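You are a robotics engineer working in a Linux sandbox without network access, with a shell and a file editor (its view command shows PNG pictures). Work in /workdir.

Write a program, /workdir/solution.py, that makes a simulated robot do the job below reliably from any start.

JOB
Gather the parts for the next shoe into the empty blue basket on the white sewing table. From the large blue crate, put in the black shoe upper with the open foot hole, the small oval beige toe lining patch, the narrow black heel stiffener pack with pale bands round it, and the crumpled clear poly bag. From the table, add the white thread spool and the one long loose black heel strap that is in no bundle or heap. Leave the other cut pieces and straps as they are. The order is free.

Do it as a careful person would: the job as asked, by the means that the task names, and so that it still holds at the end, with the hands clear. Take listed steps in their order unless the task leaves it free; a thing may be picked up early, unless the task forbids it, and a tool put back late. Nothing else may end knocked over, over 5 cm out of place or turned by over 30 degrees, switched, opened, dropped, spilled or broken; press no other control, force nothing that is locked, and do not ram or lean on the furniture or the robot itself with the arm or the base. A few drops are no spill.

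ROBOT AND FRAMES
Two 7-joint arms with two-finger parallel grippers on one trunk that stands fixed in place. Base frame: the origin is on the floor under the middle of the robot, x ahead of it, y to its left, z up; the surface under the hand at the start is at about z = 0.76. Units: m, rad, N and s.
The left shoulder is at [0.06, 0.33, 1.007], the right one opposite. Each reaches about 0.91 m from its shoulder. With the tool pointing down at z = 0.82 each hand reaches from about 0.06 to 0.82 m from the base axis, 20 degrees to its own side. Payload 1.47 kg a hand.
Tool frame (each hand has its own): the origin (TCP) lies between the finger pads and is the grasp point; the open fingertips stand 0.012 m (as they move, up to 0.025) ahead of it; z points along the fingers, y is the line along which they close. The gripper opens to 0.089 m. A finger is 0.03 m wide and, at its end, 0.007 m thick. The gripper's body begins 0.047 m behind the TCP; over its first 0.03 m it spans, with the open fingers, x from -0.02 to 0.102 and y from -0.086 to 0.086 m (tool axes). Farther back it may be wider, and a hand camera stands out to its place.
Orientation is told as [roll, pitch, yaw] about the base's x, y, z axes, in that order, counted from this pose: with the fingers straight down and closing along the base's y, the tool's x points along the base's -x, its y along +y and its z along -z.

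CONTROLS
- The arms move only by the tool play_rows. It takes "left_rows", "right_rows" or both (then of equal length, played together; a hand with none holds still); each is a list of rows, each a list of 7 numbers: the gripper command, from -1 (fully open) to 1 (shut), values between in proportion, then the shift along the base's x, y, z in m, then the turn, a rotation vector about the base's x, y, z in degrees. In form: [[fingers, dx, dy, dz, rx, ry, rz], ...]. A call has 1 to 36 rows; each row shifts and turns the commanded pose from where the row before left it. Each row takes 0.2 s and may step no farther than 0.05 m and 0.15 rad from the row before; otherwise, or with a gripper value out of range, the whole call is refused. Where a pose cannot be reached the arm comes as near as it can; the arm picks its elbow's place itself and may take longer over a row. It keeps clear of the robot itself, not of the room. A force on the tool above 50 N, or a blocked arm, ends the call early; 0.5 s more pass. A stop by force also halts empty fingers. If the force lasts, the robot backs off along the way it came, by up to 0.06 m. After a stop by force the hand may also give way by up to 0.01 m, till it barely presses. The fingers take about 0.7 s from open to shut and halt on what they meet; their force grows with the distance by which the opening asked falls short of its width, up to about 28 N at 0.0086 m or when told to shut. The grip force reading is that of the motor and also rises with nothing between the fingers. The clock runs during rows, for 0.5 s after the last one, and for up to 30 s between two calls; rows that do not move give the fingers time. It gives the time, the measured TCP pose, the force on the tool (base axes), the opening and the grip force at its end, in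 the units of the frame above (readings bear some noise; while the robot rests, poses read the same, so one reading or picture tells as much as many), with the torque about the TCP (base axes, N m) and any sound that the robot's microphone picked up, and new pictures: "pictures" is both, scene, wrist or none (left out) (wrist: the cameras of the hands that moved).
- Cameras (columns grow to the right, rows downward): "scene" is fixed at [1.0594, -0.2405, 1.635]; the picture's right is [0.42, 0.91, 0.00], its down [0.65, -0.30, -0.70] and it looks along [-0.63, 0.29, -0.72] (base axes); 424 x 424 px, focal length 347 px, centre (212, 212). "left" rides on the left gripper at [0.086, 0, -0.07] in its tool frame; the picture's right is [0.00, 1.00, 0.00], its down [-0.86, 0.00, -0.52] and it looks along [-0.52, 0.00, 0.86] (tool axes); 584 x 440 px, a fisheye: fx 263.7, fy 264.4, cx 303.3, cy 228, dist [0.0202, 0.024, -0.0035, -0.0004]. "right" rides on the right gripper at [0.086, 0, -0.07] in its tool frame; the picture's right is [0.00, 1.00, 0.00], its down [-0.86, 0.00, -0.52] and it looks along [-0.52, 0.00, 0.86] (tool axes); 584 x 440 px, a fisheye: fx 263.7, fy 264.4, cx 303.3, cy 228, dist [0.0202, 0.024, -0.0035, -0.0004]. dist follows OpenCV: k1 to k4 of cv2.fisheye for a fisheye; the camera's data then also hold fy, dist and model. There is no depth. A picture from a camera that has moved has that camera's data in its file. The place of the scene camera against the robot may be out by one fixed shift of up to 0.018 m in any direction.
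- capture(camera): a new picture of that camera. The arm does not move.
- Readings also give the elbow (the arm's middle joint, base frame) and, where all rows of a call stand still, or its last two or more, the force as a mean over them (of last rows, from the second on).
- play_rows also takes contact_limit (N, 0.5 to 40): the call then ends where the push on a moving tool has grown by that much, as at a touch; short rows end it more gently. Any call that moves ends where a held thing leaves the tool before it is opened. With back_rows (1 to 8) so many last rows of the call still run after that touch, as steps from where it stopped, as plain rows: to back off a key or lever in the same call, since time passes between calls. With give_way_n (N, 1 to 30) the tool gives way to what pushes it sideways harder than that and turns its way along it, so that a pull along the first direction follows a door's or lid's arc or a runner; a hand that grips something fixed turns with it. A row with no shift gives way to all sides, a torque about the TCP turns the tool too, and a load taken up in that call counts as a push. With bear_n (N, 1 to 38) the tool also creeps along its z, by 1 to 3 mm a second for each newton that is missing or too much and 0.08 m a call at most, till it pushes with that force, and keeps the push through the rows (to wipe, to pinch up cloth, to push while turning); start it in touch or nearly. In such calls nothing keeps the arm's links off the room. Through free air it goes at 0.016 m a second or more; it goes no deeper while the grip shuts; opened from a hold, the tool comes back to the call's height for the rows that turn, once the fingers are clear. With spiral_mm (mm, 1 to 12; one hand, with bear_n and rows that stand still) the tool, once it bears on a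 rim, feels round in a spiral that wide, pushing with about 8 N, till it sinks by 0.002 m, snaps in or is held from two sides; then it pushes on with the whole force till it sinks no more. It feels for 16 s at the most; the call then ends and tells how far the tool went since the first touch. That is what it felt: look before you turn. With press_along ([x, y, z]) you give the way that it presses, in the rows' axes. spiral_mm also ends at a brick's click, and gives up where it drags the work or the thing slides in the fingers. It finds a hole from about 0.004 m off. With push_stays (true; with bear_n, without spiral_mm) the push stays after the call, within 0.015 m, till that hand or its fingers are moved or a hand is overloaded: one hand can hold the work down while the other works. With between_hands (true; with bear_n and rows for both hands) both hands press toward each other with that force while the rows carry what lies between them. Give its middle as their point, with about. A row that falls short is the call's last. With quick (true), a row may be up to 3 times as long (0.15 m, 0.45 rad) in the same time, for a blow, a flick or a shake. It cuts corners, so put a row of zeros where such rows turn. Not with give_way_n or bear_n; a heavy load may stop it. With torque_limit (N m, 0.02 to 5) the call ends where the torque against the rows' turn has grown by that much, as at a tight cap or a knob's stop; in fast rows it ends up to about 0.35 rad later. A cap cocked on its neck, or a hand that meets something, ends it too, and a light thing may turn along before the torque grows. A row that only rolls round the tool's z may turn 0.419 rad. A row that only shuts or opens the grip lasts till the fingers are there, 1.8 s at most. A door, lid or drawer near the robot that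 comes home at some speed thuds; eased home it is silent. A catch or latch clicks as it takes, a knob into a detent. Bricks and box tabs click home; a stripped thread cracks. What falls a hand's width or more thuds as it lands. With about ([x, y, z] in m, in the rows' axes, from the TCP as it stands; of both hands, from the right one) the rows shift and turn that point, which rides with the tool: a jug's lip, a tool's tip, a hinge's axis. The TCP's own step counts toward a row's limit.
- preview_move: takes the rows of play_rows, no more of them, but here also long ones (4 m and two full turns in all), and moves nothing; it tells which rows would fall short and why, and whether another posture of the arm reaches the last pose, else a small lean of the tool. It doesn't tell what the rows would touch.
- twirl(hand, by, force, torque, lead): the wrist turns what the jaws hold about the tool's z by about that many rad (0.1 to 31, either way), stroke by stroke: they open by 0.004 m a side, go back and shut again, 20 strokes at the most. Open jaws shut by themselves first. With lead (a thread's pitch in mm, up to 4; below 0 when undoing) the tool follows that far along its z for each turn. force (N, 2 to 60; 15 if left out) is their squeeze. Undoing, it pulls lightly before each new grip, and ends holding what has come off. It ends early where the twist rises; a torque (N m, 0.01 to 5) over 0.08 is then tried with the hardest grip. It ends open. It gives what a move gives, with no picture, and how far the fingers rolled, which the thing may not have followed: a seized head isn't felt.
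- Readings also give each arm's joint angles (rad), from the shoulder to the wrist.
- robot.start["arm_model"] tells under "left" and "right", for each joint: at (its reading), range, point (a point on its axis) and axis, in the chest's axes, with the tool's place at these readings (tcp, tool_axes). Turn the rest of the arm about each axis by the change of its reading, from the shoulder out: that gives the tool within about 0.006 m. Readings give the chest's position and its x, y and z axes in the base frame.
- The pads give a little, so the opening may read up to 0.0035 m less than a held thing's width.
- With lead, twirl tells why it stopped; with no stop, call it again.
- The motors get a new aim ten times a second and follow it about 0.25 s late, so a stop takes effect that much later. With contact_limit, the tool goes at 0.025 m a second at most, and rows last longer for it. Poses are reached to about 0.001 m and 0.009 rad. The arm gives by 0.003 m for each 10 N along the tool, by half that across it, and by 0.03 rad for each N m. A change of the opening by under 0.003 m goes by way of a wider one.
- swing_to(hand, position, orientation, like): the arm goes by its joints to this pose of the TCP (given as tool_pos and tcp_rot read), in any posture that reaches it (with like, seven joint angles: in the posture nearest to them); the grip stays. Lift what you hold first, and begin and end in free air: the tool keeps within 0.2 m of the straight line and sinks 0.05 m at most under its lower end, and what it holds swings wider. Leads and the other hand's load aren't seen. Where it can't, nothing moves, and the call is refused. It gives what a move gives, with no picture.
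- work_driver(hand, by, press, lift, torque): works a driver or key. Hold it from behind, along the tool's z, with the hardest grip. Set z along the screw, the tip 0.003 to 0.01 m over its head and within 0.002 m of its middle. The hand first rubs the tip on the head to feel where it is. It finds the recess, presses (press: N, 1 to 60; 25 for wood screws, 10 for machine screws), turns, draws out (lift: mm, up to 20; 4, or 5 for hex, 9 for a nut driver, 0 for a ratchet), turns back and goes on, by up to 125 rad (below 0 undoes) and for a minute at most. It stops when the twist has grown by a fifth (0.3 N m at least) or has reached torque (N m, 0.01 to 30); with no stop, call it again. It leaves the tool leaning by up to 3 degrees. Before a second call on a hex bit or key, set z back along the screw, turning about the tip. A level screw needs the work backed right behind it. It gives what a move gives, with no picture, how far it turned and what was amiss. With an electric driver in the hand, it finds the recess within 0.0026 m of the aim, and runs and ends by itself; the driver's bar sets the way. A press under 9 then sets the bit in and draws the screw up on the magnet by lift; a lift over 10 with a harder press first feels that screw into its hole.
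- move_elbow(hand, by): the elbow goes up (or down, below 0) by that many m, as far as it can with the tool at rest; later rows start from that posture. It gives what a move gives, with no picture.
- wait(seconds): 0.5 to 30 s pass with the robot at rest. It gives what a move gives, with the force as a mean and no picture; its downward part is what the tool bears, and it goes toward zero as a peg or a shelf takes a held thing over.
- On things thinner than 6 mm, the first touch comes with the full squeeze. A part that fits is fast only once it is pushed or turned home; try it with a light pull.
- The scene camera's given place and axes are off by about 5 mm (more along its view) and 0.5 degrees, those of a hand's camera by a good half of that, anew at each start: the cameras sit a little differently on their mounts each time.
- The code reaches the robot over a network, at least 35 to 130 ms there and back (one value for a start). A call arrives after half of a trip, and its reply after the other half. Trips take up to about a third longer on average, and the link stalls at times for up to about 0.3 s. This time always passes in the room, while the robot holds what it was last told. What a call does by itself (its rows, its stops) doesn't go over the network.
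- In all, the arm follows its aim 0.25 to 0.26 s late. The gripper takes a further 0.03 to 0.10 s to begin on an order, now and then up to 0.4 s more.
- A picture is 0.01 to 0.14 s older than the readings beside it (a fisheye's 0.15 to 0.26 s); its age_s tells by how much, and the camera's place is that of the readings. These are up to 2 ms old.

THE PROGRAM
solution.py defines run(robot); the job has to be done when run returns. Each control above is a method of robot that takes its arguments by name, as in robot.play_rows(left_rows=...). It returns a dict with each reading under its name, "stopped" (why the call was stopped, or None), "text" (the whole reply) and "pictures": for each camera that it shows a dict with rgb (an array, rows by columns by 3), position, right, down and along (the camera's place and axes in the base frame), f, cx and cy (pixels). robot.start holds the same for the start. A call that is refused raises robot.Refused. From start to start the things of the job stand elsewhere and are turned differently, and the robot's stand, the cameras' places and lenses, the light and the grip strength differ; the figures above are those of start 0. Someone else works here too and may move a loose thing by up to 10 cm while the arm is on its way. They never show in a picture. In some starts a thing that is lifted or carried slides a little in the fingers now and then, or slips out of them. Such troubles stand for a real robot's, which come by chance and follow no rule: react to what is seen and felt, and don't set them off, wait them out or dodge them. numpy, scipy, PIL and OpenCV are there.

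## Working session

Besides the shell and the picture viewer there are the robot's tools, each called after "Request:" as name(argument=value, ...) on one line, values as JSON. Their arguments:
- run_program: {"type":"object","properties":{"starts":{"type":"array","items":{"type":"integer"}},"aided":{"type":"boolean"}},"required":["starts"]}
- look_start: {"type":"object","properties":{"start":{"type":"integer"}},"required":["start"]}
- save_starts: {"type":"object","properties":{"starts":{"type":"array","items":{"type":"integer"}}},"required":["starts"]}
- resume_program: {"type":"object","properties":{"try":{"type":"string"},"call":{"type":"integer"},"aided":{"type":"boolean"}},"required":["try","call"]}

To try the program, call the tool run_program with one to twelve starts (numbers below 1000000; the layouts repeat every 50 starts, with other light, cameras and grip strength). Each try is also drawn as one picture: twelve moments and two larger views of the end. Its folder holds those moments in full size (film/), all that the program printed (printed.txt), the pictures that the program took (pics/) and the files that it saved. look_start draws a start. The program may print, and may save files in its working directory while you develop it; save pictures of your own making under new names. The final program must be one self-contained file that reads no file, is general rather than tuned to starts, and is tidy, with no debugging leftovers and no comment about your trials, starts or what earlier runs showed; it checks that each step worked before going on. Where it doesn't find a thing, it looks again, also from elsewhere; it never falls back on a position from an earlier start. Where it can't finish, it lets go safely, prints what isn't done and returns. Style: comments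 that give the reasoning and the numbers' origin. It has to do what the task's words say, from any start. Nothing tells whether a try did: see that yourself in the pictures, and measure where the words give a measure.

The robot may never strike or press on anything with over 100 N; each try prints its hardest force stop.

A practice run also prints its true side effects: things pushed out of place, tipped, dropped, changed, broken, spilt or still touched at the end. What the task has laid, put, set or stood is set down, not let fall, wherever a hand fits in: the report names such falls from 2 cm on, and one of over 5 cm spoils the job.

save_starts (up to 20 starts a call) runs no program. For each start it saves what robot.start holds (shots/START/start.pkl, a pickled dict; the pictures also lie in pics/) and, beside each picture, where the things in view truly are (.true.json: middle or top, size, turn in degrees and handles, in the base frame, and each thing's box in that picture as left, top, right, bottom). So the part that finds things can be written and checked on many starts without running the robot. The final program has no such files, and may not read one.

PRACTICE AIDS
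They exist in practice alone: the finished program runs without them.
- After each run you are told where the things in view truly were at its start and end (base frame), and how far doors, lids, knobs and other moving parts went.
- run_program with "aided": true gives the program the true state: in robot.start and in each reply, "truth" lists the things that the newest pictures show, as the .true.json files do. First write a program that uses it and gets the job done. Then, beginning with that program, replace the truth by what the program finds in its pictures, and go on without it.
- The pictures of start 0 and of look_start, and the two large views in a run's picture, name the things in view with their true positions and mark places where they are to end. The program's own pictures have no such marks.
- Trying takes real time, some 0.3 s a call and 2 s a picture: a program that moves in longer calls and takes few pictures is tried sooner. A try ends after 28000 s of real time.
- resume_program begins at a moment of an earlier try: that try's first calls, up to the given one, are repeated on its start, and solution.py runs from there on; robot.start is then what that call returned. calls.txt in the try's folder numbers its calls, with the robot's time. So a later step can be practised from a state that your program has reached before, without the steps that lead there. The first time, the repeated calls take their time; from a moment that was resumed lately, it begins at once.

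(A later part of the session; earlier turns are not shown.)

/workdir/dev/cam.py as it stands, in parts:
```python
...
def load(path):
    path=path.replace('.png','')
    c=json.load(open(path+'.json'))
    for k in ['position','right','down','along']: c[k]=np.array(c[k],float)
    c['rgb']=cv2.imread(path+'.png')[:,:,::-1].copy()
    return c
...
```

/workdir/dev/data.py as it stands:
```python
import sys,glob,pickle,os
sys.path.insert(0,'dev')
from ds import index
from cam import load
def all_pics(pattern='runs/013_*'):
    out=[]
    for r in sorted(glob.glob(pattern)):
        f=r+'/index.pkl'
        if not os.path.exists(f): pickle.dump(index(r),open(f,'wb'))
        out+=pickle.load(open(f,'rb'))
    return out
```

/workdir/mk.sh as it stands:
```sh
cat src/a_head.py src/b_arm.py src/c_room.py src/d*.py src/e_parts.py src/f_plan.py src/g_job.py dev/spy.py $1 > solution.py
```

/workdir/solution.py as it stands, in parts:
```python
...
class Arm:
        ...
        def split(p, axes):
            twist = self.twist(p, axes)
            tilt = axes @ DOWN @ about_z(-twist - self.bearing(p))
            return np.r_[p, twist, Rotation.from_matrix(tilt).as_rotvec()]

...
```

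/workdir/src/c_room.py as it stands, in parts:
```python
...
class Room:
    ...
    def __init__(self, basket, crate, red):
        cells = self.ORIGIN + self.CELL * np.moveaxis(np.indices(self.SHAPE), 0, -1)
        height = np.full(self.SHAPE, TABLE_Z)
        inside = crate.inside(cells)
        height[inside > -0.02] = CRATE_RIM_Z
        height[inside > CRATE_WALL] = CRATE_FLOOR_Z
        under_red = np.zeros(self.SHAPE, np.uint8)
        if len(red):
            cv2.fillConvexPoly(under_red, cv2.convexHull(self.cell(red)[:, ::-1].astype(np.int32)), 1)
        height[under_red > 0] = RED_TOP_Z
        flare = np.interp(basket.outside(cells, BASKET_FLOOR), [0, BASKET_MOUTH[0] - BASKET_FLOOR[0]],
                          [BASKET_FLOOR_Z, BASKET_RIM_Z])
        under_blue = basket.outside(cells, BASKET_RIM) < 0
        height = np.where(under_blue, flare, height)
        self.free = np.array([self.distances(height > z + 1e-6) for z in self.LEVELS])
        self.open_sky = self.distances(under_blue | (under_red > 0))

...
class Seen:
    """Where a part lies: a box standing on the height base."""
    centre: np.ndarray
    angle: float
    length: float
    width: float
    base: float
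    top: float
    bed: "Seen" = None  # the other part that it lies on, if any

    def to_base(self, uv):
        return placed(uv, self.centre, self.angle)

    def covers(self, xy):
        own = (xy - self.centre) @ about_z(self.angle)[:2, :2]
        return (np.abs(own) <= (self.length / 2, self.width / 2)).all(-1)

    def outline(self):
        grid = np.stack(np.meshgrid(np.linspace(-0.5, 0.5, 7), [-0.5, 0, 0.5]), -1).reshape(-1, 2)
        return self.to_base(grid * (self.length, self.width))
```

Request:
run_program(starts=[100,51,54,55], aided=true)

```text
start 100: the program crashed; ended at 21 s after 8 calls; force stops 0; side effects: none; picture: runs/017_start100/film.png
truly, at the start (base frame, m): shoe upper middle [0.536, 0.453, 0.674]; blue basket middle [0.405, -0.254, 0.813], turned -9.0 degrees; toe lining patch middle [0.648, 0.244, 0.719]; black heel stiffener pack middle [0.679, 0.247, 0.689], turned -90.0 degrees; empty poly bag middle [0.78, 0.33, 0.676]; white thread spool middle [0.516, 0.049, 0.786], turned -105.0 degrees; long loose heel strap middle [0.616, -0.004, 0.761]
truly, at the end (base frame, m): shoe upper middle [0.536, 0.453, 0.674]; blue basket middle [0.405, -0.254, 0.813], turned -9.0 degrees; toe lining patch middle [0.648, 0.244, 0.719]; black heel stiffener pack middle [0.679, 0.247, 0.689], turned -90.0 degrees; empty poly bag middle [0.78, 0.33, 0.676]; white thread spool middle [0.516, 0.049, 0.786], turned -105.0 degrees; long loose heel strap middle [0.616, -0.004, 0.761]; pink-lined heel strap middle [0.735, -0.053, 0.776]; pink-lined heel strap middle [0.732, -0.051, 0.773]; pink-lined heel strap middle [0.732, -0.069, 0.778]; pink-lined heel strap middle [0.732, -0.055, 0.77]; banded heel strap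 middle [0.733, -0.051, 0.767]; pink-lined heel strap middle [0.735, -0.066, 0.773]; banded heel strap middle [0.743, -0.065, 0.776]; pink-lined heel strap middle [0.729, -0.053, 0.762]; pink-lined heel strap middle [0.742, -0.081, 0.778]
truly, parts that move: stitch length dial turns from -60 (shut) to 60 (open) degrees: 0 at the start, 0 to 0 on the way, 0 at the end; pre-tension knob turns from -60 (shut) to 60 (open) degrees: 0 at the start, 0 to 0 on the way, 0 at the end; green sew key slides from 0 (shut) to 2 (open) mm: -0 at the start, -0 to -0 on the way, -0 at the end; presser lifter turns from 0 (shut) to 60 (open) degrees: -0 at the start, -0 to -0 on the way, -0 at the end; counter reset key slides from 0 (shut) to 2 (open) mm: -0 at the start, -0 to -0 on the way, -0 at the end; thread tension knob turns from -60 (shut) to 60 (open) degrees: 0 at the start, 0 to 0 on the way, 0 at the end; yellow lamp key slides from 0 (shut) to 2 (open) mm: -0 at the start, -0 to -0 on the way, -0 at the end; speed dial turns from -60 (shut) to 60 (open) degrees: -60 at the start, -60 to -60 on the way, -60 at the end
Traceback (most recent call last):
  File "solution.py", line 1209, in run
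    t=time.time();run_(Spy(robot));print('wall %.0f'%(time.time()-t))
                  ~~~~^^^^^^^^^^^^
  File "solution.py", line 1161, in run
    tried("the job", job.do)
    ~~~~~^^^^^^^^^^^^^^^^^^^
  File "solution.py", line 1152, in tried
    step(*arguments)
    ~~~~^^^^^^^^^^^^
  File "solution.py", line 1144, in do
    self.done[part.name] = self.gather(part)
                           ~~~~~~~~~~~^^^^^^
  File "solution.py", line 1127, in gather
    setback = tried(part.name, self.fetch, part)
  File "solution.py", line 1152, in tried
    step(*arguments)
    ~~~~^^^^^^^^^^^^
  File "solution.py", line 1119, in fetch
    seen, grip = self.approach(part)
                 ~~~~~~~~~~~~~^^^^^^
  File "solution.py", line 1199, in g
    try: return f(self,*a)
                ~^^^^^^^^^
  File "solution.py", line 1007, in approach
    seen, still = self.search(part), False
                  ~~~~~~~~~~~^^^^^^
  File "solution.py", line 1199, in g
    try: return f(self,*a)
                ~^^^^^^^^^
  File "solution.py", line 997, in search
    seen = part.find(*self.outlook(place))
  File "solution.py", line 1192, in g
    DEBUG.clear();r=f(*a);log('   FIND',part.name,r and (r.centre,round(r.angle/DEG),round(r.length,3),round(r.width,3),r.base,bool(r.bed)),{k:np.round(v,3).tolist() for k,v in DEBUG.items()},'true',short(TRUTH.get(part.name)));return r
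                    ~^^^^
  File "solution.py", line 613, in find_spool
    view = ground_view(picture, room, near, reach, TABLE_Z, 0.025)
  File "solution.py", line 593, in ground_view
    return TopView(picture, near, reach, z, keep=keep)
  File "solution.py", line 457, in __init__
    rgb[~keep(self.xy)] = np.nan
         ~~~~^^^^^^^^^
  File "solution.py", line 587, in keep
    inside = room.crate.inside(xy)
             ^^^^^^^^^^
AttributeError: 'Room' object has no attribute 'crate'

start 51: the program crashed; ended at 24 s after 8 calls; force stops 0; side effects: none; picture: runs/017_start51/film.png
truly, at the start (base frame, m): shoe upper middle [0.586, 0.403, 0.674]; blue basket middle [0.382, -0.308, 0.813], turned 88.0 degrees; toe lining patch middle [0.698, 0.194, 0.719]; black heel stiffener pack middle [0.729, 0.197, 0.689], turned -90.0 degrees; empty poly bag middle [0.83, 0.28, 0.676]; white thread spool middle [0.643, 0.0, 0.786], turned -160.0 degrees; long loose heel strap middle [0.666, -0.054, 0.761]
truly, at the end (base frame, m): shoe upper middle [0.586, 0.403, 0.674]; blue basket middle [0.382, -0.308, 0.813], turned 88.0 degrees; toe lining patch middle [0.698, 0.194, 0.719]; black heel stiffener pack middle [0.729, 0.197, 0.689], turned -90.0 degrees; empty poly bag middle [0.83, 0.28, 0.676]; white thread spool middle [0.643, 0.0, 0.786], turned -160.0 degrees; long loose heel strap middle [0.666, -0.054, 0.761]; pink-lined heel strap middle [0.785, -0.103, 0.776]; pink-lined heel strap middle [0.782, -0.101, 0.773]; pink-lined heel strap middle [0.782, -0.119, 0.778]; pink-lined heel strap middle [0.782, -0.105, 0.77]; banded heel strap middle [0.783, -0.101, 0.767]; pink-lined heel strap middle [0.785, -0.116, 0.773];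 banded heel strap middle [0.793, -0.115, 0.776]; pink-lined heel strap middle [0.779, -0.103, 0.762]; pink-lined heel strap middle [0.792, -0.131, 0.778]
truly, parts that move: stitch length dial turns from -60 (shut) to 60 (open) degrees: 0 at the start, 0 to 0 on the way, 0 at the end; green sew key slides from 0 (shut) to 2 (open) mm: -0 at the start, -0 to -0 on the way, -0 at the end; pre-tension knob turns from -60 (shut) to 60 (open) degrees: 0 at the start, 0 to 0 on the way, 0 at the end; presser lifter turns from 0 (shut) to 60 (open) degrees: -0 at the start, -0 to -0 on the way, -0 at the end; counter reset key slides from 0 (shut) to 2 (open) mm: -0 at the start, -0 to -0 on the way, -0 at the end; yellow lamp key slides from 0 (shut) to 2 (open) mm: -0 at the start, -0 to -0 on the way, -0 at the end; thread tension knob turns from -60 (shut) to 60 (open) degrees: 0 at the start, 0 to 0 on the way, 0 at the end; speed dial turns from -60 (shut) to 60 (open) degrees: -60 at the start, -60 to -60 on the way, -60 at the end
Traceback (most recent call last):
  File "solution.py", line 1209, in run
    t=time.time();run_(Spy(robot));print('wall %.0f'%(time.time()-t))
                  ~~~~^^^^^^^^^^^^
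  File "solution.py", line 1161, in run
    tried("the job", job.do)
    ~~~~~^^^^^^^^^^^^^^^^^^^
  File "solution.py", line 1152, in tried
    step(*arguments)
    ~~~~^^^^^^^^^^^^
  File "solution.py", line 1144, in do
    self.done[part.name] = self.gather(part)
                           ~~~~~~~~~~~^^^^^^
  File "solution.py", line 1127, in gather
    setback = tried(part.name, self.fetch, part)
  File "solution.py", line 1152, in tried
    step(*arguments)
    ~~~~^^^^^^^^^^^^
  File "solution.py", line 1119, in fetch
    seen, grip = self.approach(part)
                 ~~~~~~~~~~~~~^^^^^^
  File "solution.py", line 1199, in g
    try: return f(self,*a)
                ~^^^^^^^^^
  File "solution.py", line 1007, in approach
    seen, still = self.search(part), False
                  ~~~~~~~~~~~^^^^^^
  File "solution.py", line 1199, in g
    try: return f(self,*a)
                ~^^^^^^^^^
  File "solution.py", line 997, in search
    seen = part.find(*self.outlook(place))
  File "solution.py", line 1192, in g
    DEBUG.clear();r=f(*a);log('   FIND',part.name,r and (r.centre,round(r.angle/DEG),round(r.length,3),round(r.width,3),r.base,bool(r.bed)),{k:np.round(v,3).tolist() for k,v in DEBUG.items()},'true',short(TRUTH.get(part.name)));return r
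                    ~^^^^
  File "solution.py", line 613, in find_spool
    view = ground_view(picture, room, near, reach, TABLE_Z, 0.025)
  File "solution.py", line 593, in ground_view
    return TopView(picture, near, reach, z, keep=keep)
  File "solution.py", line 457, in __init__
    rgb[~keep(self.xy)] = np.nan
         ~~~~^^^^^^^^^
  File "solution.py", line 587, in keep
    inside = room.crate.inside(xy)
             ^^^^^^^^^^
AttributeError: 'Room' object has no attribute 'crate'

start 54: the program crashed; ended at 20 s after 8 calls; force stops 0; side effects: none; picture: runs/017_start54/film.png
truly, at the start (base frame, m): shoe upper middle [0.586, 0.504, 0.674]; blue basket middle [0.43, -0.05, 0.813], turned -90.0 degrees; toe lining patch middle [0.698, 0.294, 0.719]; black heel stiffener pack middle [0.729, 0.297, 0.689], turned -90.0 degrees; empty poly bag middle [0.83, 0.38, 0.676]; white thread spool middle [0.627, 0.116, 0.786], turned 22.0 degrees; long loose heel strap middle [0.666, 0.046, 0.761]; eye guard middle [0.724, -0.312, 0.988], turned to 0.0 degrees (shut 0.0, open 80.0)
truly, at the end (base frame, m): shoe upper middle [0.586, 0.504, 0.674]; blue basket middle [0.43, -0.05, 0.813], turned -90.0 degrees; toe lining patch middle [0.698, 0.294, 0.719]; black heel stiffener pack middle [0.729, 0.297, 0.689], turned -90.0 degrees; empty poly bag middle [0.83, 0.38, 0.676]; white thread spool middle [0.627, 0.116, 0.786], turned 22.0 degrees; long loose heel strap middle [0.666, 0.046, 0.761]; pink-lined heel strap middle [0.785, -0.003, 0.776]; pink-lined heel strap middle [0.782, -0.001, 0.773]; pink-lined heel strap middle [0.782, -0.019, 0.778]; pink-lined heel strap middle [0.782, -0.004, 0.77]; banded heel strap middle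 [0.783, -0.001, 0.767]; pink-lined heel strap middle [0.785, -0.016, 0.773]; banded heel strap middle [0.793, -0.015, 0.776]; pink-lined heel strap middle [0.779, -0.002, 0.762]; pink-lined heel strap middle [0.792, -0.031, 0.778]
truly, parts that move: eye guard turns from 0 (shut) to 80 (open) degrees: 0 at the start, 0 to 0 on the way, 0 at the end; pre-tension knob turns from -60 (shut) to 60 (open) degrees: 0 at the start, 0 to 0 on the way, 0 at the end; presser lifter turns from 0 (shut) to 60 (open) degrees: -0 at the start, -0 to -0 on the way, -0 at the end; stitch length dial turns from -60 (shut) to 60 (open) degrees: 0 at the start, 0 to 0 on the way, 0 at the end
Traceback (most recent call last):
  File "solution.py", line 1209, in run
    t=time.time();run_(Spy(robot));print('wall %.0f'%(time.time()-t))
                  ~~~~^^^^^^^^^^^^
  File "solution.py", line 1161, in run
    tried("the job", job.do)
    ~~~~~^^^^^^^^^^^^^^^^^^^
  File "solution.py", line 1152, in tried
    step(*arguments)
    ~~~~^^^^^^^^^^^^
  File "solution.py", line 1144, in do
    self.done[part.name] = self.gather(part)
                           ~~~~~~~~~~~^^^^^^
  File "solution.py", line 1127, in gather
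    setback = tried(part.name, self.fetch, part)
  File "solution.py", line 1152, in tried
    step(*arguments)
    ~~~~^^^^^^^^^^^^
  File "solution.py", line 1119, in fetch
    seen, grip = self.approach(part)
                 ~~~~~~~~~~~~~^^^^^^
  File "solution.py", line 1199, in g
    try: return f(self,*a)
                ~^^^^^^^^^
  File "solution.py", line 1007, in approach
    seen, still = self.search(part), False
                  ~~~~~~~~~~~^^^^^^
  File "solution.py", line 1199, in g
    try: return f(self,*a)
                ~^^^^^^^^^
  File "solution.py", line 997, in search
    seen = part.find(*self.outlook(place))
  File "solution.py", line 1192, in g
    DEBUG.clear();r=f(*a);log('   FIND',part.name,r and (r.centre,round(r.angle/DEG),round(r.length,3),round(r.width,3),r.base,bool(r.bed)),{k:np.round(v,3).tolist() for k,v in DEBUG.items()},'true',short(TRUTH.get(part.name)));return r
                    ~^^^^
  File "solution.py", line 613, in find_spool
    view = ground_view(picture, room, near, reach, TABLE_Z, 0.025)
  File "solution.py", line 593, in ground_view
    return TopView(picture, near, reach, z, keep=keep)
  File "solution.py", line 457, in __init__
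    rgb[~keep(self.xy)] = np.nan
         ~~~~^^^^^^^^^
  File "solution.py", line 587, in keep
    inside = room.crate.inside(xy)
             ^^^^^^^^^^
AttributeError: 'Room' object has no attribute 'crate'

start 55: the program crashed; ended at 22 s after 8 calls; force stops 0; side effects: none; picture: runs/017_start55/film.png
truly, at the start (base frame, m): shoe upper middle [0.586, 0.403, 0.674]; blue basket middle [0.431, -0.204, 0.813], turned 2.0 degrees; toe lining patch middle [0.698, 0.194, 0.719]; black heel stiffener pack middle [0.729, 0.197, 0.689], turned -90.0 degrees; empty poly bag middle [0.83, 0.28, 0.676]; white thread spool middle [0.635, -0.019, 0.786], turned -156.0 degrees; long loose heel strap middle [0.666, -0.054, 0.761]
truly, at the end (base frame, m): shoe upper middle [0.586, 0.403, 0.674]; blue basket middle [0.431, -0.204, 0.813], turned 2.0 degrees; toe lining patch middle [0.698, 0.194, 0.719]; black heel stiffener pack middle [0.729, 0.197, 0.689], turned -90.0 degrees; empty poly bag middle [0.83, 0.28, 0.676]; white thread spool middle [0.635, -0.019, 0.786], turned -156.0 degrees; long loose heel strap middle [0.666, -0.054, 0.761]; pink-lined heel strap middle [0.785, -0.103, 0.776]; pink-lined heel strap middle [0.782, -0.101, 0.773]; pink-lined heel strap middle [0.782, -0.119, 0.778]; pink-lined heel strap middle [0.782, -0.105, 0.77]; banded heel strap middle [0.783, -0.101, 0.767]; pink-lined heel strap middle [0.785, -0.116, 0.773]; banded heel strap middle [0.793, -0.115, 0.776]; pink-lined heel strap middle [0.779, -0.103, 0.762]; pink-lined heel strap middle [0.792, -0.131, 0.778]
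truly, parts that move: presser lifter turns from 0 (shut) to 60 (open) degrees: -0 at the start, -0 to -0 on the way, -0 at the end; stitch length dial turns from -60 (shut) to 60 (open) degrees: 0 at the start, 0 to 0 on the way, 0 at the end; thread tension knob turns from -60 (shut) to 60 (open) degrees: 0 at the start, 0 to 0 on the way, 0 at the end; green sew key slides from 0 (shut) to 2 (open) mm: -0 at the start, -0 to -0 on the way, -0 at the end; eye guard turns from 0 (shut) to 80 (open) degrees: 0 at the start, 0 to 0 on the way, 0 at the end; needle bar slides from 0 (shut) to 32 (open) mm: 0 at the start, 0 to 0 on the way, 0 at the end; presser roller turns from 0 (shut) to 360 (open) degrees: 0 at the start, 0 to 0 on the way, 0 at the end
Traceback (most recent call last):
  File "solution.py", line 1209, in run
    t=time.time();run_(Spy(robot));print('wall %.0f'%(time.time()-t))
                  ~~~~^^^^^^^^^^^^
  File "solution.py", line 1161, in run
    tried("the job", job.do)
    ~~~~~^^^^^^^^^^^^^^^^^^^
  File "solution.py", line 1152, in tried
    step(*arguments)
    ~~~~^^^^^^^^^^^^
  File "solution.py", line 1144, in do
    self.done[part.name] = self.gather(part)
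                           ~~~~~~~~~~~^^^^^^
  File "solution.py", line 1127, in gather
    setback = tried(part.name, self.fetch, part)
  File "solution.py", line 1152, in tried
    step(*arguments)
    ~~~~^^^^^^^^^^^^
  File "solution.py", line 1119, in fetch
    seen, grip = self.approach(part)
                 ~~~~~~~~~~~~~^^^^^^
  File "solution.py", line 1199, in g
    try: return f(self,*a)
                ~^^^^^^^^^
  File "solution.py", line 1007, in approach
    seen, still = self.search(part), False
                  ~~~~~~~~~~~^^^^^^
  File "solution.py", line 1199, in g
    try: return f(self,*a)
                ~^^^^^^^^^
  File "solution.py", line 997, in search
    seen = part.find(*self.outlook(place))
  File "solution.py", line 1192, in g
    DEBUG.clear();r=f(*a);log('   FIND',part.name,r and (r.centre,round(r.angle/DEG),round(r.length,3),round(r.width,3),r.base,bool(r.bed)),{k:np.round(v,3).tolist() for k,v in DEBUG.items()},'true',short(TRUTH.get(part.name)));return r
                    ~^^^^
  File "solution.py", line 613, in find_spool
    view = ground_view(picture, room, near, reach, TABLE_Z, 0.025)
  File "solution.py", line 593, in ground_view
    return TopView(picture, near, reach, z, keep=keep)
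  File "solution.py", line 457, in __init__
    rgb[~keep(self.xy)] = np.nan
         ~~~~^^^^^^^^^
  File "solution.py", line 587, in keep
    inside = room.crate.inside(xy)
             ^^^^^^^^^^
AttributeError: 'Room' object has no attribute 'crate'
```

```bash
cd /workdir; sed -i 's/^        cells = self.ORIGIN + self.CELL/        self.basket, self.crate = basket, crate\n        cells = self.ORIGIN + self.CELL/' src/c_room.py
cat > dev/smoke.py <<'E'
"replays pictures of an earlier run to a fake robot: catches plain errors only"
import sys,os,pickle,runpy,glob
sys.path.insert(0,'/workdir/dev')
import numpy as np,cam
from data import all_pics
from scipy.spatial.transform import Rotation as R
run=sys.argv[1] if len(sys.argv)>1 else 'runs/013_start102';k=int(run.split('start')[1])%50
A=[(os.path.abspath(p),l) for p,l,t in all_pics(run) if 'scene' not in p];D={p:cam.load(p) for p,l in A}
class Fake:
    class Refused(Exception): pass
    def __init__(s):
        s.start=pickle.load(open(f'shots/{k}/start.pkl','rb'));s.r={a:b for a,b in s.start.items() if a!='pictures'};s.r.update(stopped=None,text='')
    def pic(s,h):
        ax=R.from_euler('xyz',s.r[h+'_tcp_rot']).as_matrix()@np.diag([-1,1,-1]);c=s.r[h+'_tool_pos']+ax@(0.086,0,-0.07);lab=G['LABEL'][0] if 'LABEL' in G else ''
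        p=min(A,key=lambda a:np.linalg.norm(D[a[0]]['position']-c)+(0 if a[1].startswith(lab) else 0.1))[0];return {h:dict(D[p],dist=np.array(D[p]['dist']))}
    def play_rows(s,left_rows=None,right_rows=None,pictures=None,**o):
        for h,rows in (('left',left_rows),('right',right_rows)):
            for r in rows or []:
                assert np.linalg.norm(r[1:4])<=0.05 and np.linalg.norm(r[4:])<=8.59 and abs(r[0])<=1 and len(rows)<=36,r
                s.r[h+'_tool_pos']=np.add(s.r[h+'_tool_pos'],r[1:4]);s.r[h+'_tcp_rot']=(R.from_rotvec(r[4:],degrees=True)*R.from_euler('xyz',s.r[h+'_tcp_rot'])).as_euler('xyz');s.r[h+'_finger_gap']=max(0.03,(1-r[0])*0.0445);hh=h
        return dict(s.r,pictures=s.pic(hh) if pictures else {})
    def swing_to(s,hand,position,orientation,like):
        s.r[hand+'_tool_pos']=np.array(position);s.r[hand+'_tcp_rot']=orientation;return dict(s.r)
f=Fake();os.makedirs('/tmp/smoke',exist_ok=True);os.chdir('/tmp/smoke');G={'__name__':'sol'};exec(compile(open('/workdir/solution.py').read(),'solution.py','exec'),G);G['run'](f)
E
sh mk.sh; time python3 dev/smoke.py 2>&1 | tail -30; grep -E "CRATE|BASKET" runs/017_*/log.txt | cut -c1-250
```

```text
Traceback (most recent call last):
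  File "/workdir/dev/smoke.py", line 24, in <module>
    f=Fake();os.makedirs('/tmp/smoke',exist_ok=True);os.chdir('/tmp/smoke');G={'__name__':'sol'};exec(compile(open('/workdir/solution.py').read(),'solution.py','exec'),G);G['run'](f)
                                                                                                 ~~~~^^^^^^^^^^^^^^^^^^^^^^^^^^^^^^^^^^^^^^^^^^^^^^^^^^^^^^^^^^^^^^^^^^^^^
  File "solution.py", line 354, in <module>
    @dataclass
     ^^^^^^^^^
AttributeError: 'NoneType' object has no attribute '__dict__'. Did you mean: '__dir__'?
runs/017_start100/log.txt:   BASKET [ 0.4061 -0.2543] 170.9 {'basket': 0.68} true {'centre': [0.405, -0.254, 0.813], 'yaw': -9.0, 'tilt': 0} {'black': 0.0, 'beige': 0.0, 'pale': 0.0}
runs/017_start100/log.txt:   CRATE [0.4061 0.1698] -0.6665257884860173 {'crate': np.float64(0.3407154977321625)} {'centre': [0.679, 0.247, 0.689], 'yaw': -90.0, 'tilt': 0}
runs/017_start51/log.txt:   BASKET [ 0.3819 -0.3087] 87.9 {'basket': 0.69} true {'centre': [0.382, -0.308, 0.813], 'yaw': 88.0, 'tilt': 0} {'black': 0.0, 'beige': 0.0, 'pale': 0.0}
runs/017_start51/log.txt:   CRATE [0.4626 0.1168] -0.01715282766257225 {'crate': np.float64(0.35012951493263245)} {'centre': [0.729, 0.197, 0.689], 'yaw': -90.0, 'tilt': 0}
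runs/017_start54/log.txt:   BASKET [ 0.4291 -0.0496] 89.7 {'basket': 0.63} true {'centre': [0.43, -0.05, 0.813], 'yaw': -90.0, 'tilt': 0} {'black': 0.0, 'beige': 0.0, 'pale': 0.0}
runs/017_start54/log.txt:   CRATE [0.4596 0.2176] -0.0017511442474058456 {'crate': np.float64(0.34251728653907776)} {'centre': [0.729, 0.297, 0.689], 'yaw': -90.0, 'tilt': 0}
runs/017_start55/log.txt:   BASKET [ 0.4317 -0.2048] 181.6 {'basket': 0.71} true {'centre': [0.431, -0.204, 0.813], 'yaw': 2.0, 'tilt': 0} {'black': 0.0, 'beige': 0.0, 'pale': 0.0}
runs/017_start55/log.txt:   CRATE [0.4626 0.116 ] -0.027934586843808843 {'crate': np.float64(0.3469295799732208)} {'centre': [0.729, 0.197, 0.689], 'yaw': -90.0, 'tilt': 0}
real	0m1.863s
user	0m1.673s
sys	0m0.178s
```

```bash
cd /workdir; sed -i 's/bed: "Seen" = None  # the other part that it lies on, if any/bed: object = None  # the Seen of the other part that it lies on, if any/' src/c_room.py; sh mk.sh; time python3 dev/smoke.py 2>&1 | tail -30; grep -E "FIND|BASKET" /tmp/smoke/log.txt | cut -c1-200 | head -50
```

```text
long loose heel strap: its place in the basket is out of reach
toe lining patch: its place in the basket is out of reach
toe lining patch: its place in the basket is out of reach
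toe lining patch: its place in the basket is out of reach
toe lining patch: its place in the basket is out of reach
shoe upper: its place in the basket is out of reach
shoe upper: its place in the basket is out of reach
shoe upper: its place in the basket is out of reach
shoe upper: its place in the basket is out of reach
long loose heel strap: its place in the basket is out of reach
long loose heel strap: its place in the basket is out of reach
long loose heel strap: its place in the basket is out of reach
long loose heel strap: its place in the basket is out of reach
toe lining patch: its place in the basket is out of reach
toe lining patch: its place in the basket is out of reach
toe lining patch: its place in the basket is out of reach
toe lining patch: its place in the basket is out of reach
shoe upper: its place in the basket is out of reach
shoe upper: its place in the basket is out of reach
shoe upper: its place in the basket is out of reach
shoe upper: its place in the basket is out of reach
Not seen in the basket: white thread spool, long loose heel strap, toe lining patch, shoe upper, empty poly bag
wall 159
   BASKET [ 0.3576 -0.0805] 7.0 {'basket': 0.48} true None {'black': 0.0245, 'beige': 0.0029, 'pale': 0.0021}
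   FIND white thread spool (array([ 0.6995, -0.0208]), 0, 0.041, 0.041, 0.76, False) {'spool': 0.02} true None
   FIND white thread spool (array([ 0.6963, -0.0201]), 0, 0.041, 0.041, 0.76, False) {'spool': 0.02} true None
   BASKET [ 0.3576 -0.0805] 7.0 {'watch': 0.54} true None {'black': 0.0245, 'beige': 0.0029, 'pale': 0.0021}
   BASKET [ 0.3536 -0.0803] 6.2 {'basket': 0.44} true None {'black': 0.0254, 'beige': 0.003, 'pale': 0.0022}
   FIND white thread spool (array([ 0.6995, -0.0208]), 0, 0.041, 0.041, 0.76, False) {'spool': 0.02} true None
   FIND white thread spool (array([ 0.6963, -0.0201]), 0, 0.041, 0.041, 0.76, False) {'spool': 0.02} true None
   BASKET [ 0.3536 -0.0803] 6.2 {'watch': 0.54} true None {'black': 0.0254, 'beige': 0.003, 'pale': 0.0022}
   BASKET [ 0.361  -0.0796] 7.7 {'basket': 0.45} true None {'black': 0.0113, 'beige': 0.0026, 'pale': 0.0021}
   FIND white thread spool (array([ 0.6995, -0.0208]), 0, 0.041, 0.041, 0.76, False) {'spool': 0.02} true None
   FIND white thread spool (array([ 0.6963, -0.0201]), 0, 0.041, 0.041, 0.76, False) {'spool': 0.02} true None
   BASKET [ 0.361  -0.0796] 7.7 {'watch': 0.54} true None {'black': 0.0113, 'beige': 0.0026, 'pale': 0.0021}
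   BASKET [ 0.3535 -0.0794] 6.4 {'basket': 0.45} true None {'black': 0.0254, 'beige': 0.003, 'pale': 0.0023}
   FIND white thread spool (array([ 0.6995, -0.0208]), 0, 0.041, 0.041, 0.76, False) {'spool': 0.02} true None
   FIND white thread spool (array([ 0.6963, -0.0201]), 0, 0.041, 0.041, 0.76, False) {'spool': 0.02} true None
   BASKET [ 0.3535 -0.0794] 6.4 {'watch': 0.54} true None {'black': 0.0254, 'beige': 0.003, 'pale': 0.0023}
   BASKET [ 0.3611 -0.0795] 7.7 {'basket': 0.45} true None {'black': 0.0113, 'beige': 0.0026, 'pale': 0.0021}
   FIND long loose heel strap (array([ 0.6171, -0.053 ]), -173, 0.161, 0.02, 0.76, False) {'strap': 1.0} true None
   FIND long loose heel strap (array([ 0.6152, -0.0531]), -174, 0.161, 0.02, 0.76, False) {'strap': 1.0} true None
   BASKET [ 0.3539 -0.0791] 5.8 {'basket': 0.45} true None {'black': 0.0254, 'beige': 0.003, 'pale': 0.0022}
   FIND toe lining patch (array([0.6497, 0.1947]), 180, np.float64(0.122), np.float64(0.07), 0.7190000000000001, True) {'pack': [0.548], 'patch': [[0.719, 0.122, 0.07, 0.847]]} true None
   FIND toe lining patch (array([0.6467, 0.1946]), -180, np.float64(0.12), np.float64(0.07), 0.7190000000000001, True) {'pack': [0.589], 'patch': [[0.719, 0.12, 0.07, 0.847]]} true None
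   BASKET [ 0.3606 -0.0796] 7.0 {'basket': 0.45} true None {'black': 0.0113, 'beige': 0.0026, 'pale': 0.0021}
   FIND toe lining patch (array([0.6497, 0.1947]), 180, np.float64(0.122), np.float64(0.07), 0.7190000000000001, True) {'pack': [0.548], 'patch': [[0.719, 0.122, 0.07, 0.847]]} true None
   FIND toe lining patch (array([0.6467, 0.1946]), -180, np.float64(0.12), np.float64(0.07), 0.7190000000000001, True) {'pack': [0.589], 'patch': [[0.719, 0.12, 0.07, 0.847]]} true None
   BASKET [ 0.3535 -0.0793] 6.3 {'basket': 0.45} true None {'black': 0.0254, 'beige': 0.003, 'pale': 0.0023}
   FIND toe lining patch (array([0.6497, 0.1947]), 180, np.float64(0.122), np.float64(0.07), 0.7190000000000001, True) {'pack': [0.548], 'patch': [[0.719, 0.122, 0.07, 0.847]]} true None
   FIND toe lining patch (array([0.6467, 0.1946]), -180, np.float64(0.12), np.float64(0.07), 0.7190000000000001, True) {'pack': [0.589], 'patch': [[0.719, 0.12, 0.07, 0.847]]} true None
   BASKET [ 0.3611 -0.0796] 7.7 {'basket': 0.45} true None {'black': 0.0113, 'beige': 0.0026, 'pale': 0.0021}
   FIND toe lining patch (array([0.6497, 0.1947]), 180, np.float64(0.122), np.float64(0.07), 0.7190000000000001, True) {'pack': [0.548], 'patch': [[0.719, 0.122, 0.07, 0.847]]} true None
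   FIND toe lining patch (array([0.6467, 0.1946]), -180, np.float64(0.12), np.float64(0.07), 0.7190000000000001, True) {'pack': [0.589], 'patch': [[0.719, 0.12, 0.07, 0.847]]} true None
   BASKET [ 0.354  -0.0792] 5.7 {'basket': 0.45} true None {'black': 0.0254, 'beige': 0.003, 'pale': 0.0022}
   FIND shoe upper (array([0.5377, 0.4196]), 78, 0.21, 0.095, 0.659, False) {'upper': [0.963]} true None
   FIND shoe upper (array([0.5372, 0.4196]), 75, 0.21, 0.095, 0.659, False) {'upper': [0.994]} true None
   BASKET [ 0.3607 -0.0796] 7.1 {'basket': 0.45} true None {'black': 0.0113, 'beige': 0.0026, 'pale': 0.0021}
   FIND shoe upper (array([0.5377, 0.4196]), 78, 0.21, 0.095, 0.659, False) {'upper': [0.963]} true None
   FIND shoe upper (array([0.5372, 0.4196]), 75, 0.21, 0.095, 0.659, False) {'upper': [0.994]} true None
   BASKET [ 0.3537 -0.0793] 6.4 {'basket': 0.45} true None {'black': 0.0254, 'beige': 0.003, 'pale': 0.0022}
   FIND shoe upper (array([0.5377, 0.4196]), 78, 0.21, 0.095, 0.659, False) {'upper': [0.963]} true None
   FIND shoe upper (array([0.5372, 0.4196]), 75, 0.21, 0.095, 0.659, False) {'upper': [0.994]} true None
   BASKET [ 0.3612 -0.0796] 7.7 {'basket': 0.45} true None {'black': 0.0113, 'beige': 0.0026, 'pale': 0.0021}
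   FIND shoe upper (array([0.5377, 0.4196]), 78, 0.21, 0.095, 0.659, False) {'upper': [0.963]} true None
   FIND shoe upper (array([0.5372, 0.4196]), 75, 0.21, 0.095, 0.659, False) {'upper': [0.994]} true None
   BASKET [ 0.3536 -0.0792] 5.7 {'basket': 0.45} true None {'black': 0.0254, 'beige': 0.003, 'pale': 0.0022}
   FIND black heel stiffener pack (array([0.6893, 0.1976]), 0, 0.19, 0.066, 0.659, False) {'pack': [0.919]} true None
   FIND black heel stiffener pack (array([0.6811, 0.1975]), 1, 0.19, 0.066, 0.659, False) {'pack': [0.982]} true None
   BASKET [ 0.3536 -0.0792] 5.7 {'watch': 0.52} true None {'black': 0.0254, 'beige': 0.003, 'pale': 0.0022}
   BASKET [ 0.3612 -0.0795] 7.7 {'basket': 0.45} true None {'black': 0.0113, 'beige': 0.0026, 'pale': 0.0021}
   FIND black heel stiffener pack (array([0.6893, 0.1976]), 0, 0.19, 0.066, 0.659, False) {'pack': [0.919]} true None
   FIND black heel stiffener pack (array([0.6811, 0.1975]), 1, 0.19, 0.066, 0.659, False) {'pack': [0.982]} true None
real	2m40.467s
user	2m23.667s
sys	0m9.816s
```

Request:
run_program(starts=[100,51,54,55], aided=true)

```text
start 100: the program ran to its end; ended at 402 s after 159 calls; force stops 0; side effects: none; picture: runs/018_start100/film.png
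truly, at the start (base frame, m): shoe upper middle [0.536, 0.453, 0.674]; blue basket middle [0.405, -0.254, 0.813], turned -9.0 degrees; toe lining patch middle [0.648, 0.244, 0.719]; black heel stiffener pack middle [0.679, 0.247, 0.689], turned -90.0 degrees; empty poly bag middle [0.78, 0.33, 0.676]; white thread spool middle [0.516, 0.049, 0.786], turned -105.0 degrees; long loose heel strap middle [0.616, -0.004, 0.761]
truly, at the end (base frame, m): shoe upper middle [0.414, -0.303, 0.778]; blue basket middle [0.405, -0.254, 0.813], turned -9.0 degrees; toe lining patch middle [0.398, -0.309, 0.768]; black heel stiffener pack middle [0.375, -0.212, 0.795], turned -99.0 degrees; empty poly bag middle [0.349, -0.267, 0.82]; white thread spool middle [0.513, -0.238, 0.79], turned 136.0 degrees; long loose heel strap middle [0.335, -0.276, 0.768]; eye guard middle [0.673, -0.363, 0.988], turned to 0.0 degrees (shut 0.0, open 80.0); thread tension knob middle [0.651, -0.428, 1.062], turned to 0.0 degrees (shut -60.0, open 60.0); presser lifter middle [0.633, -0.458, 1.034], turned to -0.0 degrees (shut 0.0, open 60.0); stitch length dial middle [0.66, -0.57, 1.112], turned to 0.0 degrees (shut -60.0, open 60.0); pre-tension knob middle [0.654, -0.427, 1.115], turned to 0.0 degrees (shut -60.0, open 60.0); presser roller middle [0.722, -0.356, 0.944], turned to 0.0 degrees (shut 0.0, open 360.0); green sew key middle [0.639, -0.651, 1.032], slid to -0.0 (shut 0.0, open 0.002); presser bar middle [0.738, -0.354, 0.994], slid to -0.0 (shut 0.0, open 0.013); feed wheel middle [0.722, -0.356, 0.918], turned to 0.0 degrees (shut 0.0, open 360.0)
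truly, parts that move: stitch length dial turns from -60 (shut) to 60 (open) degrees: 0 at the start, 0 to 0 on the way, 0 at the end; pre-tension knob turns from -60 (shut) to 60 (open) degrees: 0 at the start, 0 to 0 on the way, 0 at the end; green sew key slides from 0 (shut) to 2 (open) mm: -0 at the start, -0 to -0 on the way, -0 at the end; presser lifter turns from 0 (shut) to 60 (open) degrees: -0 at the start, -0 to -0 on the way, -0 at the end; counter reset key slides from 0 (shut) to 2 (open) mm: -0 at the start, -0 to -0 on the way, -0 at the end; thread tension knob turns from -60 (shut) to 60 (open) degrees: 0 at the start, 0 to 0 on the way, 0 at the end; yellow lamp key slides from 0 (shut) to 2 (open) mm: -0 at the start, -0 to -0 on the way, -0 at the end; speed dial turns from -60 (shut) to 60 (open) degrees: -60 at the start, -60 to -60 on the way, -60 at the end
black heel stiffener pack: a finger met something on the way down
shoe upper: no arm can take it from there to the basket
shoe upper: no arm can take it from there to the basket
shoe upper: no arm can take it from there to the basket
shoe upper: no arm can take it from there to the basket
Not seen in the basket: shoe upper
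wall 954

start 51: the program ran to its end; ended at 406 s after 161 calls; force stops 0; side effects: none; picture: runs/018_start51/film.png
truly, at the start (base frame, m): shoe upper middle [0.586, 0.403, 0.674]; blue basket middle [0.382, -0.308, 0.813], turned 88.0 degrees; toe lining patch middle [0.698, 0.194, 0.719]; black heel stiffener pack middle [0.729, 0.197, 0.689], turned -90.0 degrees; empty poly bag middle [0.83, 0.28, 0.676]; white thread spool middle [0.643, 0.0, 0.786], turned -160.0 degrees; long loose heel strap middle [0.666, -0.054, 0.761]
truly, at the end (base frame, m): shoe upper middle [0.421, -0.285, 0.78]; blue basket middle [0.379, -0.305, 0.813], turned 88.0 degrees; toe lining patch middle [0.433, -0.339, 0.77]; black heel stiffener pack middle [0.325, -0.261, 0.794], turned 172.0 degrees; empty poly bag middle [0.412, -0.262, 0.809]; white thread spool middle [0.341, -0.409, 0.79], turned -142.0 degrees; long loose heel strap middle [0.428, -0.259, 0.767]; eye guard middle [0.723, -0.413, 0.988], turned to 0.0 degrees (shut 0.0, open 80.0); thread tension knob middle [0.701, -0.478, 1.062], turned to 0.0 degrees (shut -60.0, open 60.0); presser lifter middle [0.683, -0.508, 1.034], turned to -0.0 degrees (shut 0.0, open 60.0); stitch length dial middle [0.71, -0.62, 1.112], turned to 0.0 degrees (shut -60.0, open 60.0); pre-tension knob middle [0.704, -0.477, 1.115], turned to 0.0 degrees (shut -60.0, open 60.0); green sew key middle [0.689, -0.701, 1.032], slid to -0.0 (shut 0.0, open 0.002); counter reset key middle [0.689, -0.733, 1.032], slid to -0.0 (shut 0.0, open 0.002); strap snippet middle [0.681, -0.38, 0.761]; strap snippet middle [0.674, -0.404, 0.761]
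truly, parts that move: stitch length dial turns from -60 (shut) to 60 (open) degrees: 0 at the start, 0 to 0 on the way, 0 at the end; green sew key slides from 0 (shut) to 2 (open) mm: -0 at the start, -0 to -0 on the way, -0 at the end; pre-tension knob turns from -60 (shut) to 60 (open) degrees: 0 at the start, 0 to 0 on the way, 0 at the end; presser lifter turns from 0 (shut) to 60 (open) degrees: -0 at the start, -0 to -0 on the way, -0 at the end; counter reset key slides from 0 (shut) to 2 (open) mm: -0 at the start, -0 to -0 on the way, -0 at the end; yellow lamp key slides from 0 (shut) to 2 (open) mm: -0 at the start, -0 to -0 on the way, -0 at the end; thread tension knob turns from -60 (shut) to 60 (open) degrees: 0 at the start, 0 to 0 on the way, 0 at the end; speed dial turns from -60 (shut) to 60 (open) degrees: -60 at the start, -60 to -60 on the way, -60 at the end
black heel stiffener pack: stopped in row 5 (left hand): the held thing left the tool; the commanded pose is now the measured one
shoe upper: no arm can take it from there to the basket
shoe upper: no arm can take it from there to the basket
shoe upper: no arm can take it from there to the basket
shoe upper: no arm can take it from there to the basket
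Not seen in the basket: shoe upper
wall 974

start 54: the program ran to its end; ended at 330 s after 141 calls; force stops 0; side effects: none; picture: runs/018_start54/film.png
truly, at the start (base frame, m): shoe upper middle [0.586, 0.504, 0.674]; blue basket middle [0.43, -0.05, 0.813], turned -90.0 degrees; toe lining patch middle [0.698, 0.294, 0.719]; black heel stiffener pack middle [0.729, 0.297, 0.689], turned -90.0 degrees; empty poly bag middle [0.83, 0.38, 0.676]; white thread spool middle [0.627, 0.116, 0.786], turned 22.0 degrees; long loose heel strap middle [0.666, 0.046, 0.761]; eye guard middle [0.724, -0.312, 0.988], turned to 0.0 degrees (shut 0.0, open 80.0)
truly, at the end (base frame, m): shoe upper middle [0.47, -0.033, 0.78]; blue basket middle [0.43, -0.05, 0.813], turned -90.0 degrees; toe lining patch middle [0.472, -0.062, 0.768]; black heel stiffener pack middle [0.374, -0.007, 0.794], turned 174.0 degrees; empty poly bag middle [0.462, -0.009, 0.811]; white thread spool middle [0.393, -0.15, 0.79], turned 82.0 degrees; long loose heel strap middle [0.482, 0.015, 0.767]; pre-tension knob middle [0.704, -0.377, 1.115], turned to 0.0 degrees (shut -60.0, open 60.0); presser lifter middle [0.683, -0.408, 1.034], turned to -0.0 degrees (shut 0.0, open 60.0); thread tension knob middle [0.701, -0.378, 1.062], turned to 0.0 degrees (shut -60.0, open 60.0); eye guard middle [0.724, -0.312, 0.988], turned to 0.0 degrees (shut 0.0, open 80.0)
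truly, parts that move: eye guard turns from 0 (shut) to 80 (open) degrees: 0 at the start, 0 to 0 on the way, 0 at the end; pre-tension knob turns from -60 (shut) to 60 (open) degrees: 0 at the start, 0 to 0 on the way, 0 at the end; presser lifter turns from 0 (shut) to 60 (open) degrees: -0 at the start, -0 to -0 on the way, -0 at the end; stitch length dial turns from -60 (shut) to 60 (open) degrees: 0 at the start, 0 to 0 on the way, 0 at the end; thread tension knob turns from -60 (shut) to 60 (open) degrees: 0 at the start, 0 to 0 on the way, 0 at the end; presser roller turns from 0 (shut) to 360 (open) degrees: 0 at the start, 0 to 0 on the way, 0 at the end; presser bar slides from 0 (shut) to 13 (open) mm: -0 at the start, -0 to -0 on the way, -0 at the end
shoe upper: no arm can take it from there to the basket
shoe upper: no arm can take it from there to the basket
shoe upper: no arm can take it from there to the basket
shoe upper: no arm can take it from there to the basket
Not seen in the basket: shoe upper
wall 809

start 55: the program ran to its end; ended at 371 s after 149 calls; force stops 0; side effects: none; picture: runs/018_start55/film.png
truly, at the start (base frame, m): shoe upper middle [0.586, 0.403, 0.674]; blue basket middle [0.431, -0.204, 0.813], turned 2.0 degrees; toe lining patch middle [0.698, 0.194, 0.719]; black heel stiffener pack middle [0.729, 0.197, 0.689], turned -90.0 degrees; empty poly bag middle [0.83, 0.28, 0.676]; white thread spool middle [0.635, -0.019, 0.786], turned -156.0 degrees; long loose heel strap middle [0.666, -0.054, 0.761]
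truly, at the end (base frame, m): shoe upper middle [0.454, -0.244, 0.78]; blue basket middle [0.431, -0.204, 0.813], turned 2.0 degrees; toe lining patch middle [0.456, -0.256, 0.771]; black heel stiffener pack middle [0.388, -0.152, 0.794], turned -81.0 degrees; empty poly bag middle [0.4, -0.259, 0.806]; white thread spool middle [0.528, -0.168, 0.79], turned 25.0 degrees; pre-tension knob middle [0.704, -0.477, 1.115], turned to 0.0 degrees (shut -60.0, open 60.0); presser lifter middle [0.683, -0.508, 1.034], turned to -0.0 degrees (shut 0.0, open 60.0); eye guard middle [0.723, -0.413, 0.988], turned to 0.0 degrees (shut 0.0, open 80.0); thread tension knob middle [0.701, -0.478, 1.062], turned to 0.0 degrees (shut -60.0, open 60.0); stitch length dial middle [0.71, -0.62, 1.112], turned to 0.0 degrees (shut -60.0, open 60.0); banded heel strap middle [0.77, -0.193, 0.773]; strap snippet middle [0.681, -0.38, 0.761]; presser roller middle [0.772, -0.406, 0.944], turned to 0.0 degrees (shut 0.0, open 360.0); pink-lined heel strap middle [0.774, -0.189, 0.767]; banded heel strap middle [0.77, -0.192, 0.762]
truly, parts that move: presser lifter turns from 0 (shut) to 60 (open) degrees: -0 at the start, -0 to -0 on the way, -0 at the end; stitch length dial turns from -60 (shut) to 60 (open) degrees: 0 at the start, 0 to 0 on the way, 0 at the end; thread tension knob turns from -60 (shut) to 60 (open) degrees: 0 at the start, 0 to 0 on the way, 0 at the end; green sew key slides from 0 (shut) to 2 (open) mm: -0 at the start, -0 to -0 on the way, -0 at the end; eye guard turns from 0 (shut) to 80 (open) degrees: 0 at the start, 0 to 0 on the way, 0 at the end; needle bar slides from 0 (shut) to 32 (open) mm: 0 at the start, 0 to 0 on the way, 0 at the end; presser roller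 turns from 0 (shut) to 360 (open) degrees: 0 at the start, 0 to 0 on the way, 0 at the end; pre-tension knob turns from -60 (shut) to 60 (open) degrees: 0 at the start, 0 to 0 on the way, 0 at the end
shoe upper: no arm can take it from there to the basket
shoe upper: no arm can take it from there to the basket
shoe upper: no arm can take it from there to the basket
shoe upper: no arm can take it from there to the basket
Not seen in the basket: shoe upper
wall 939
```

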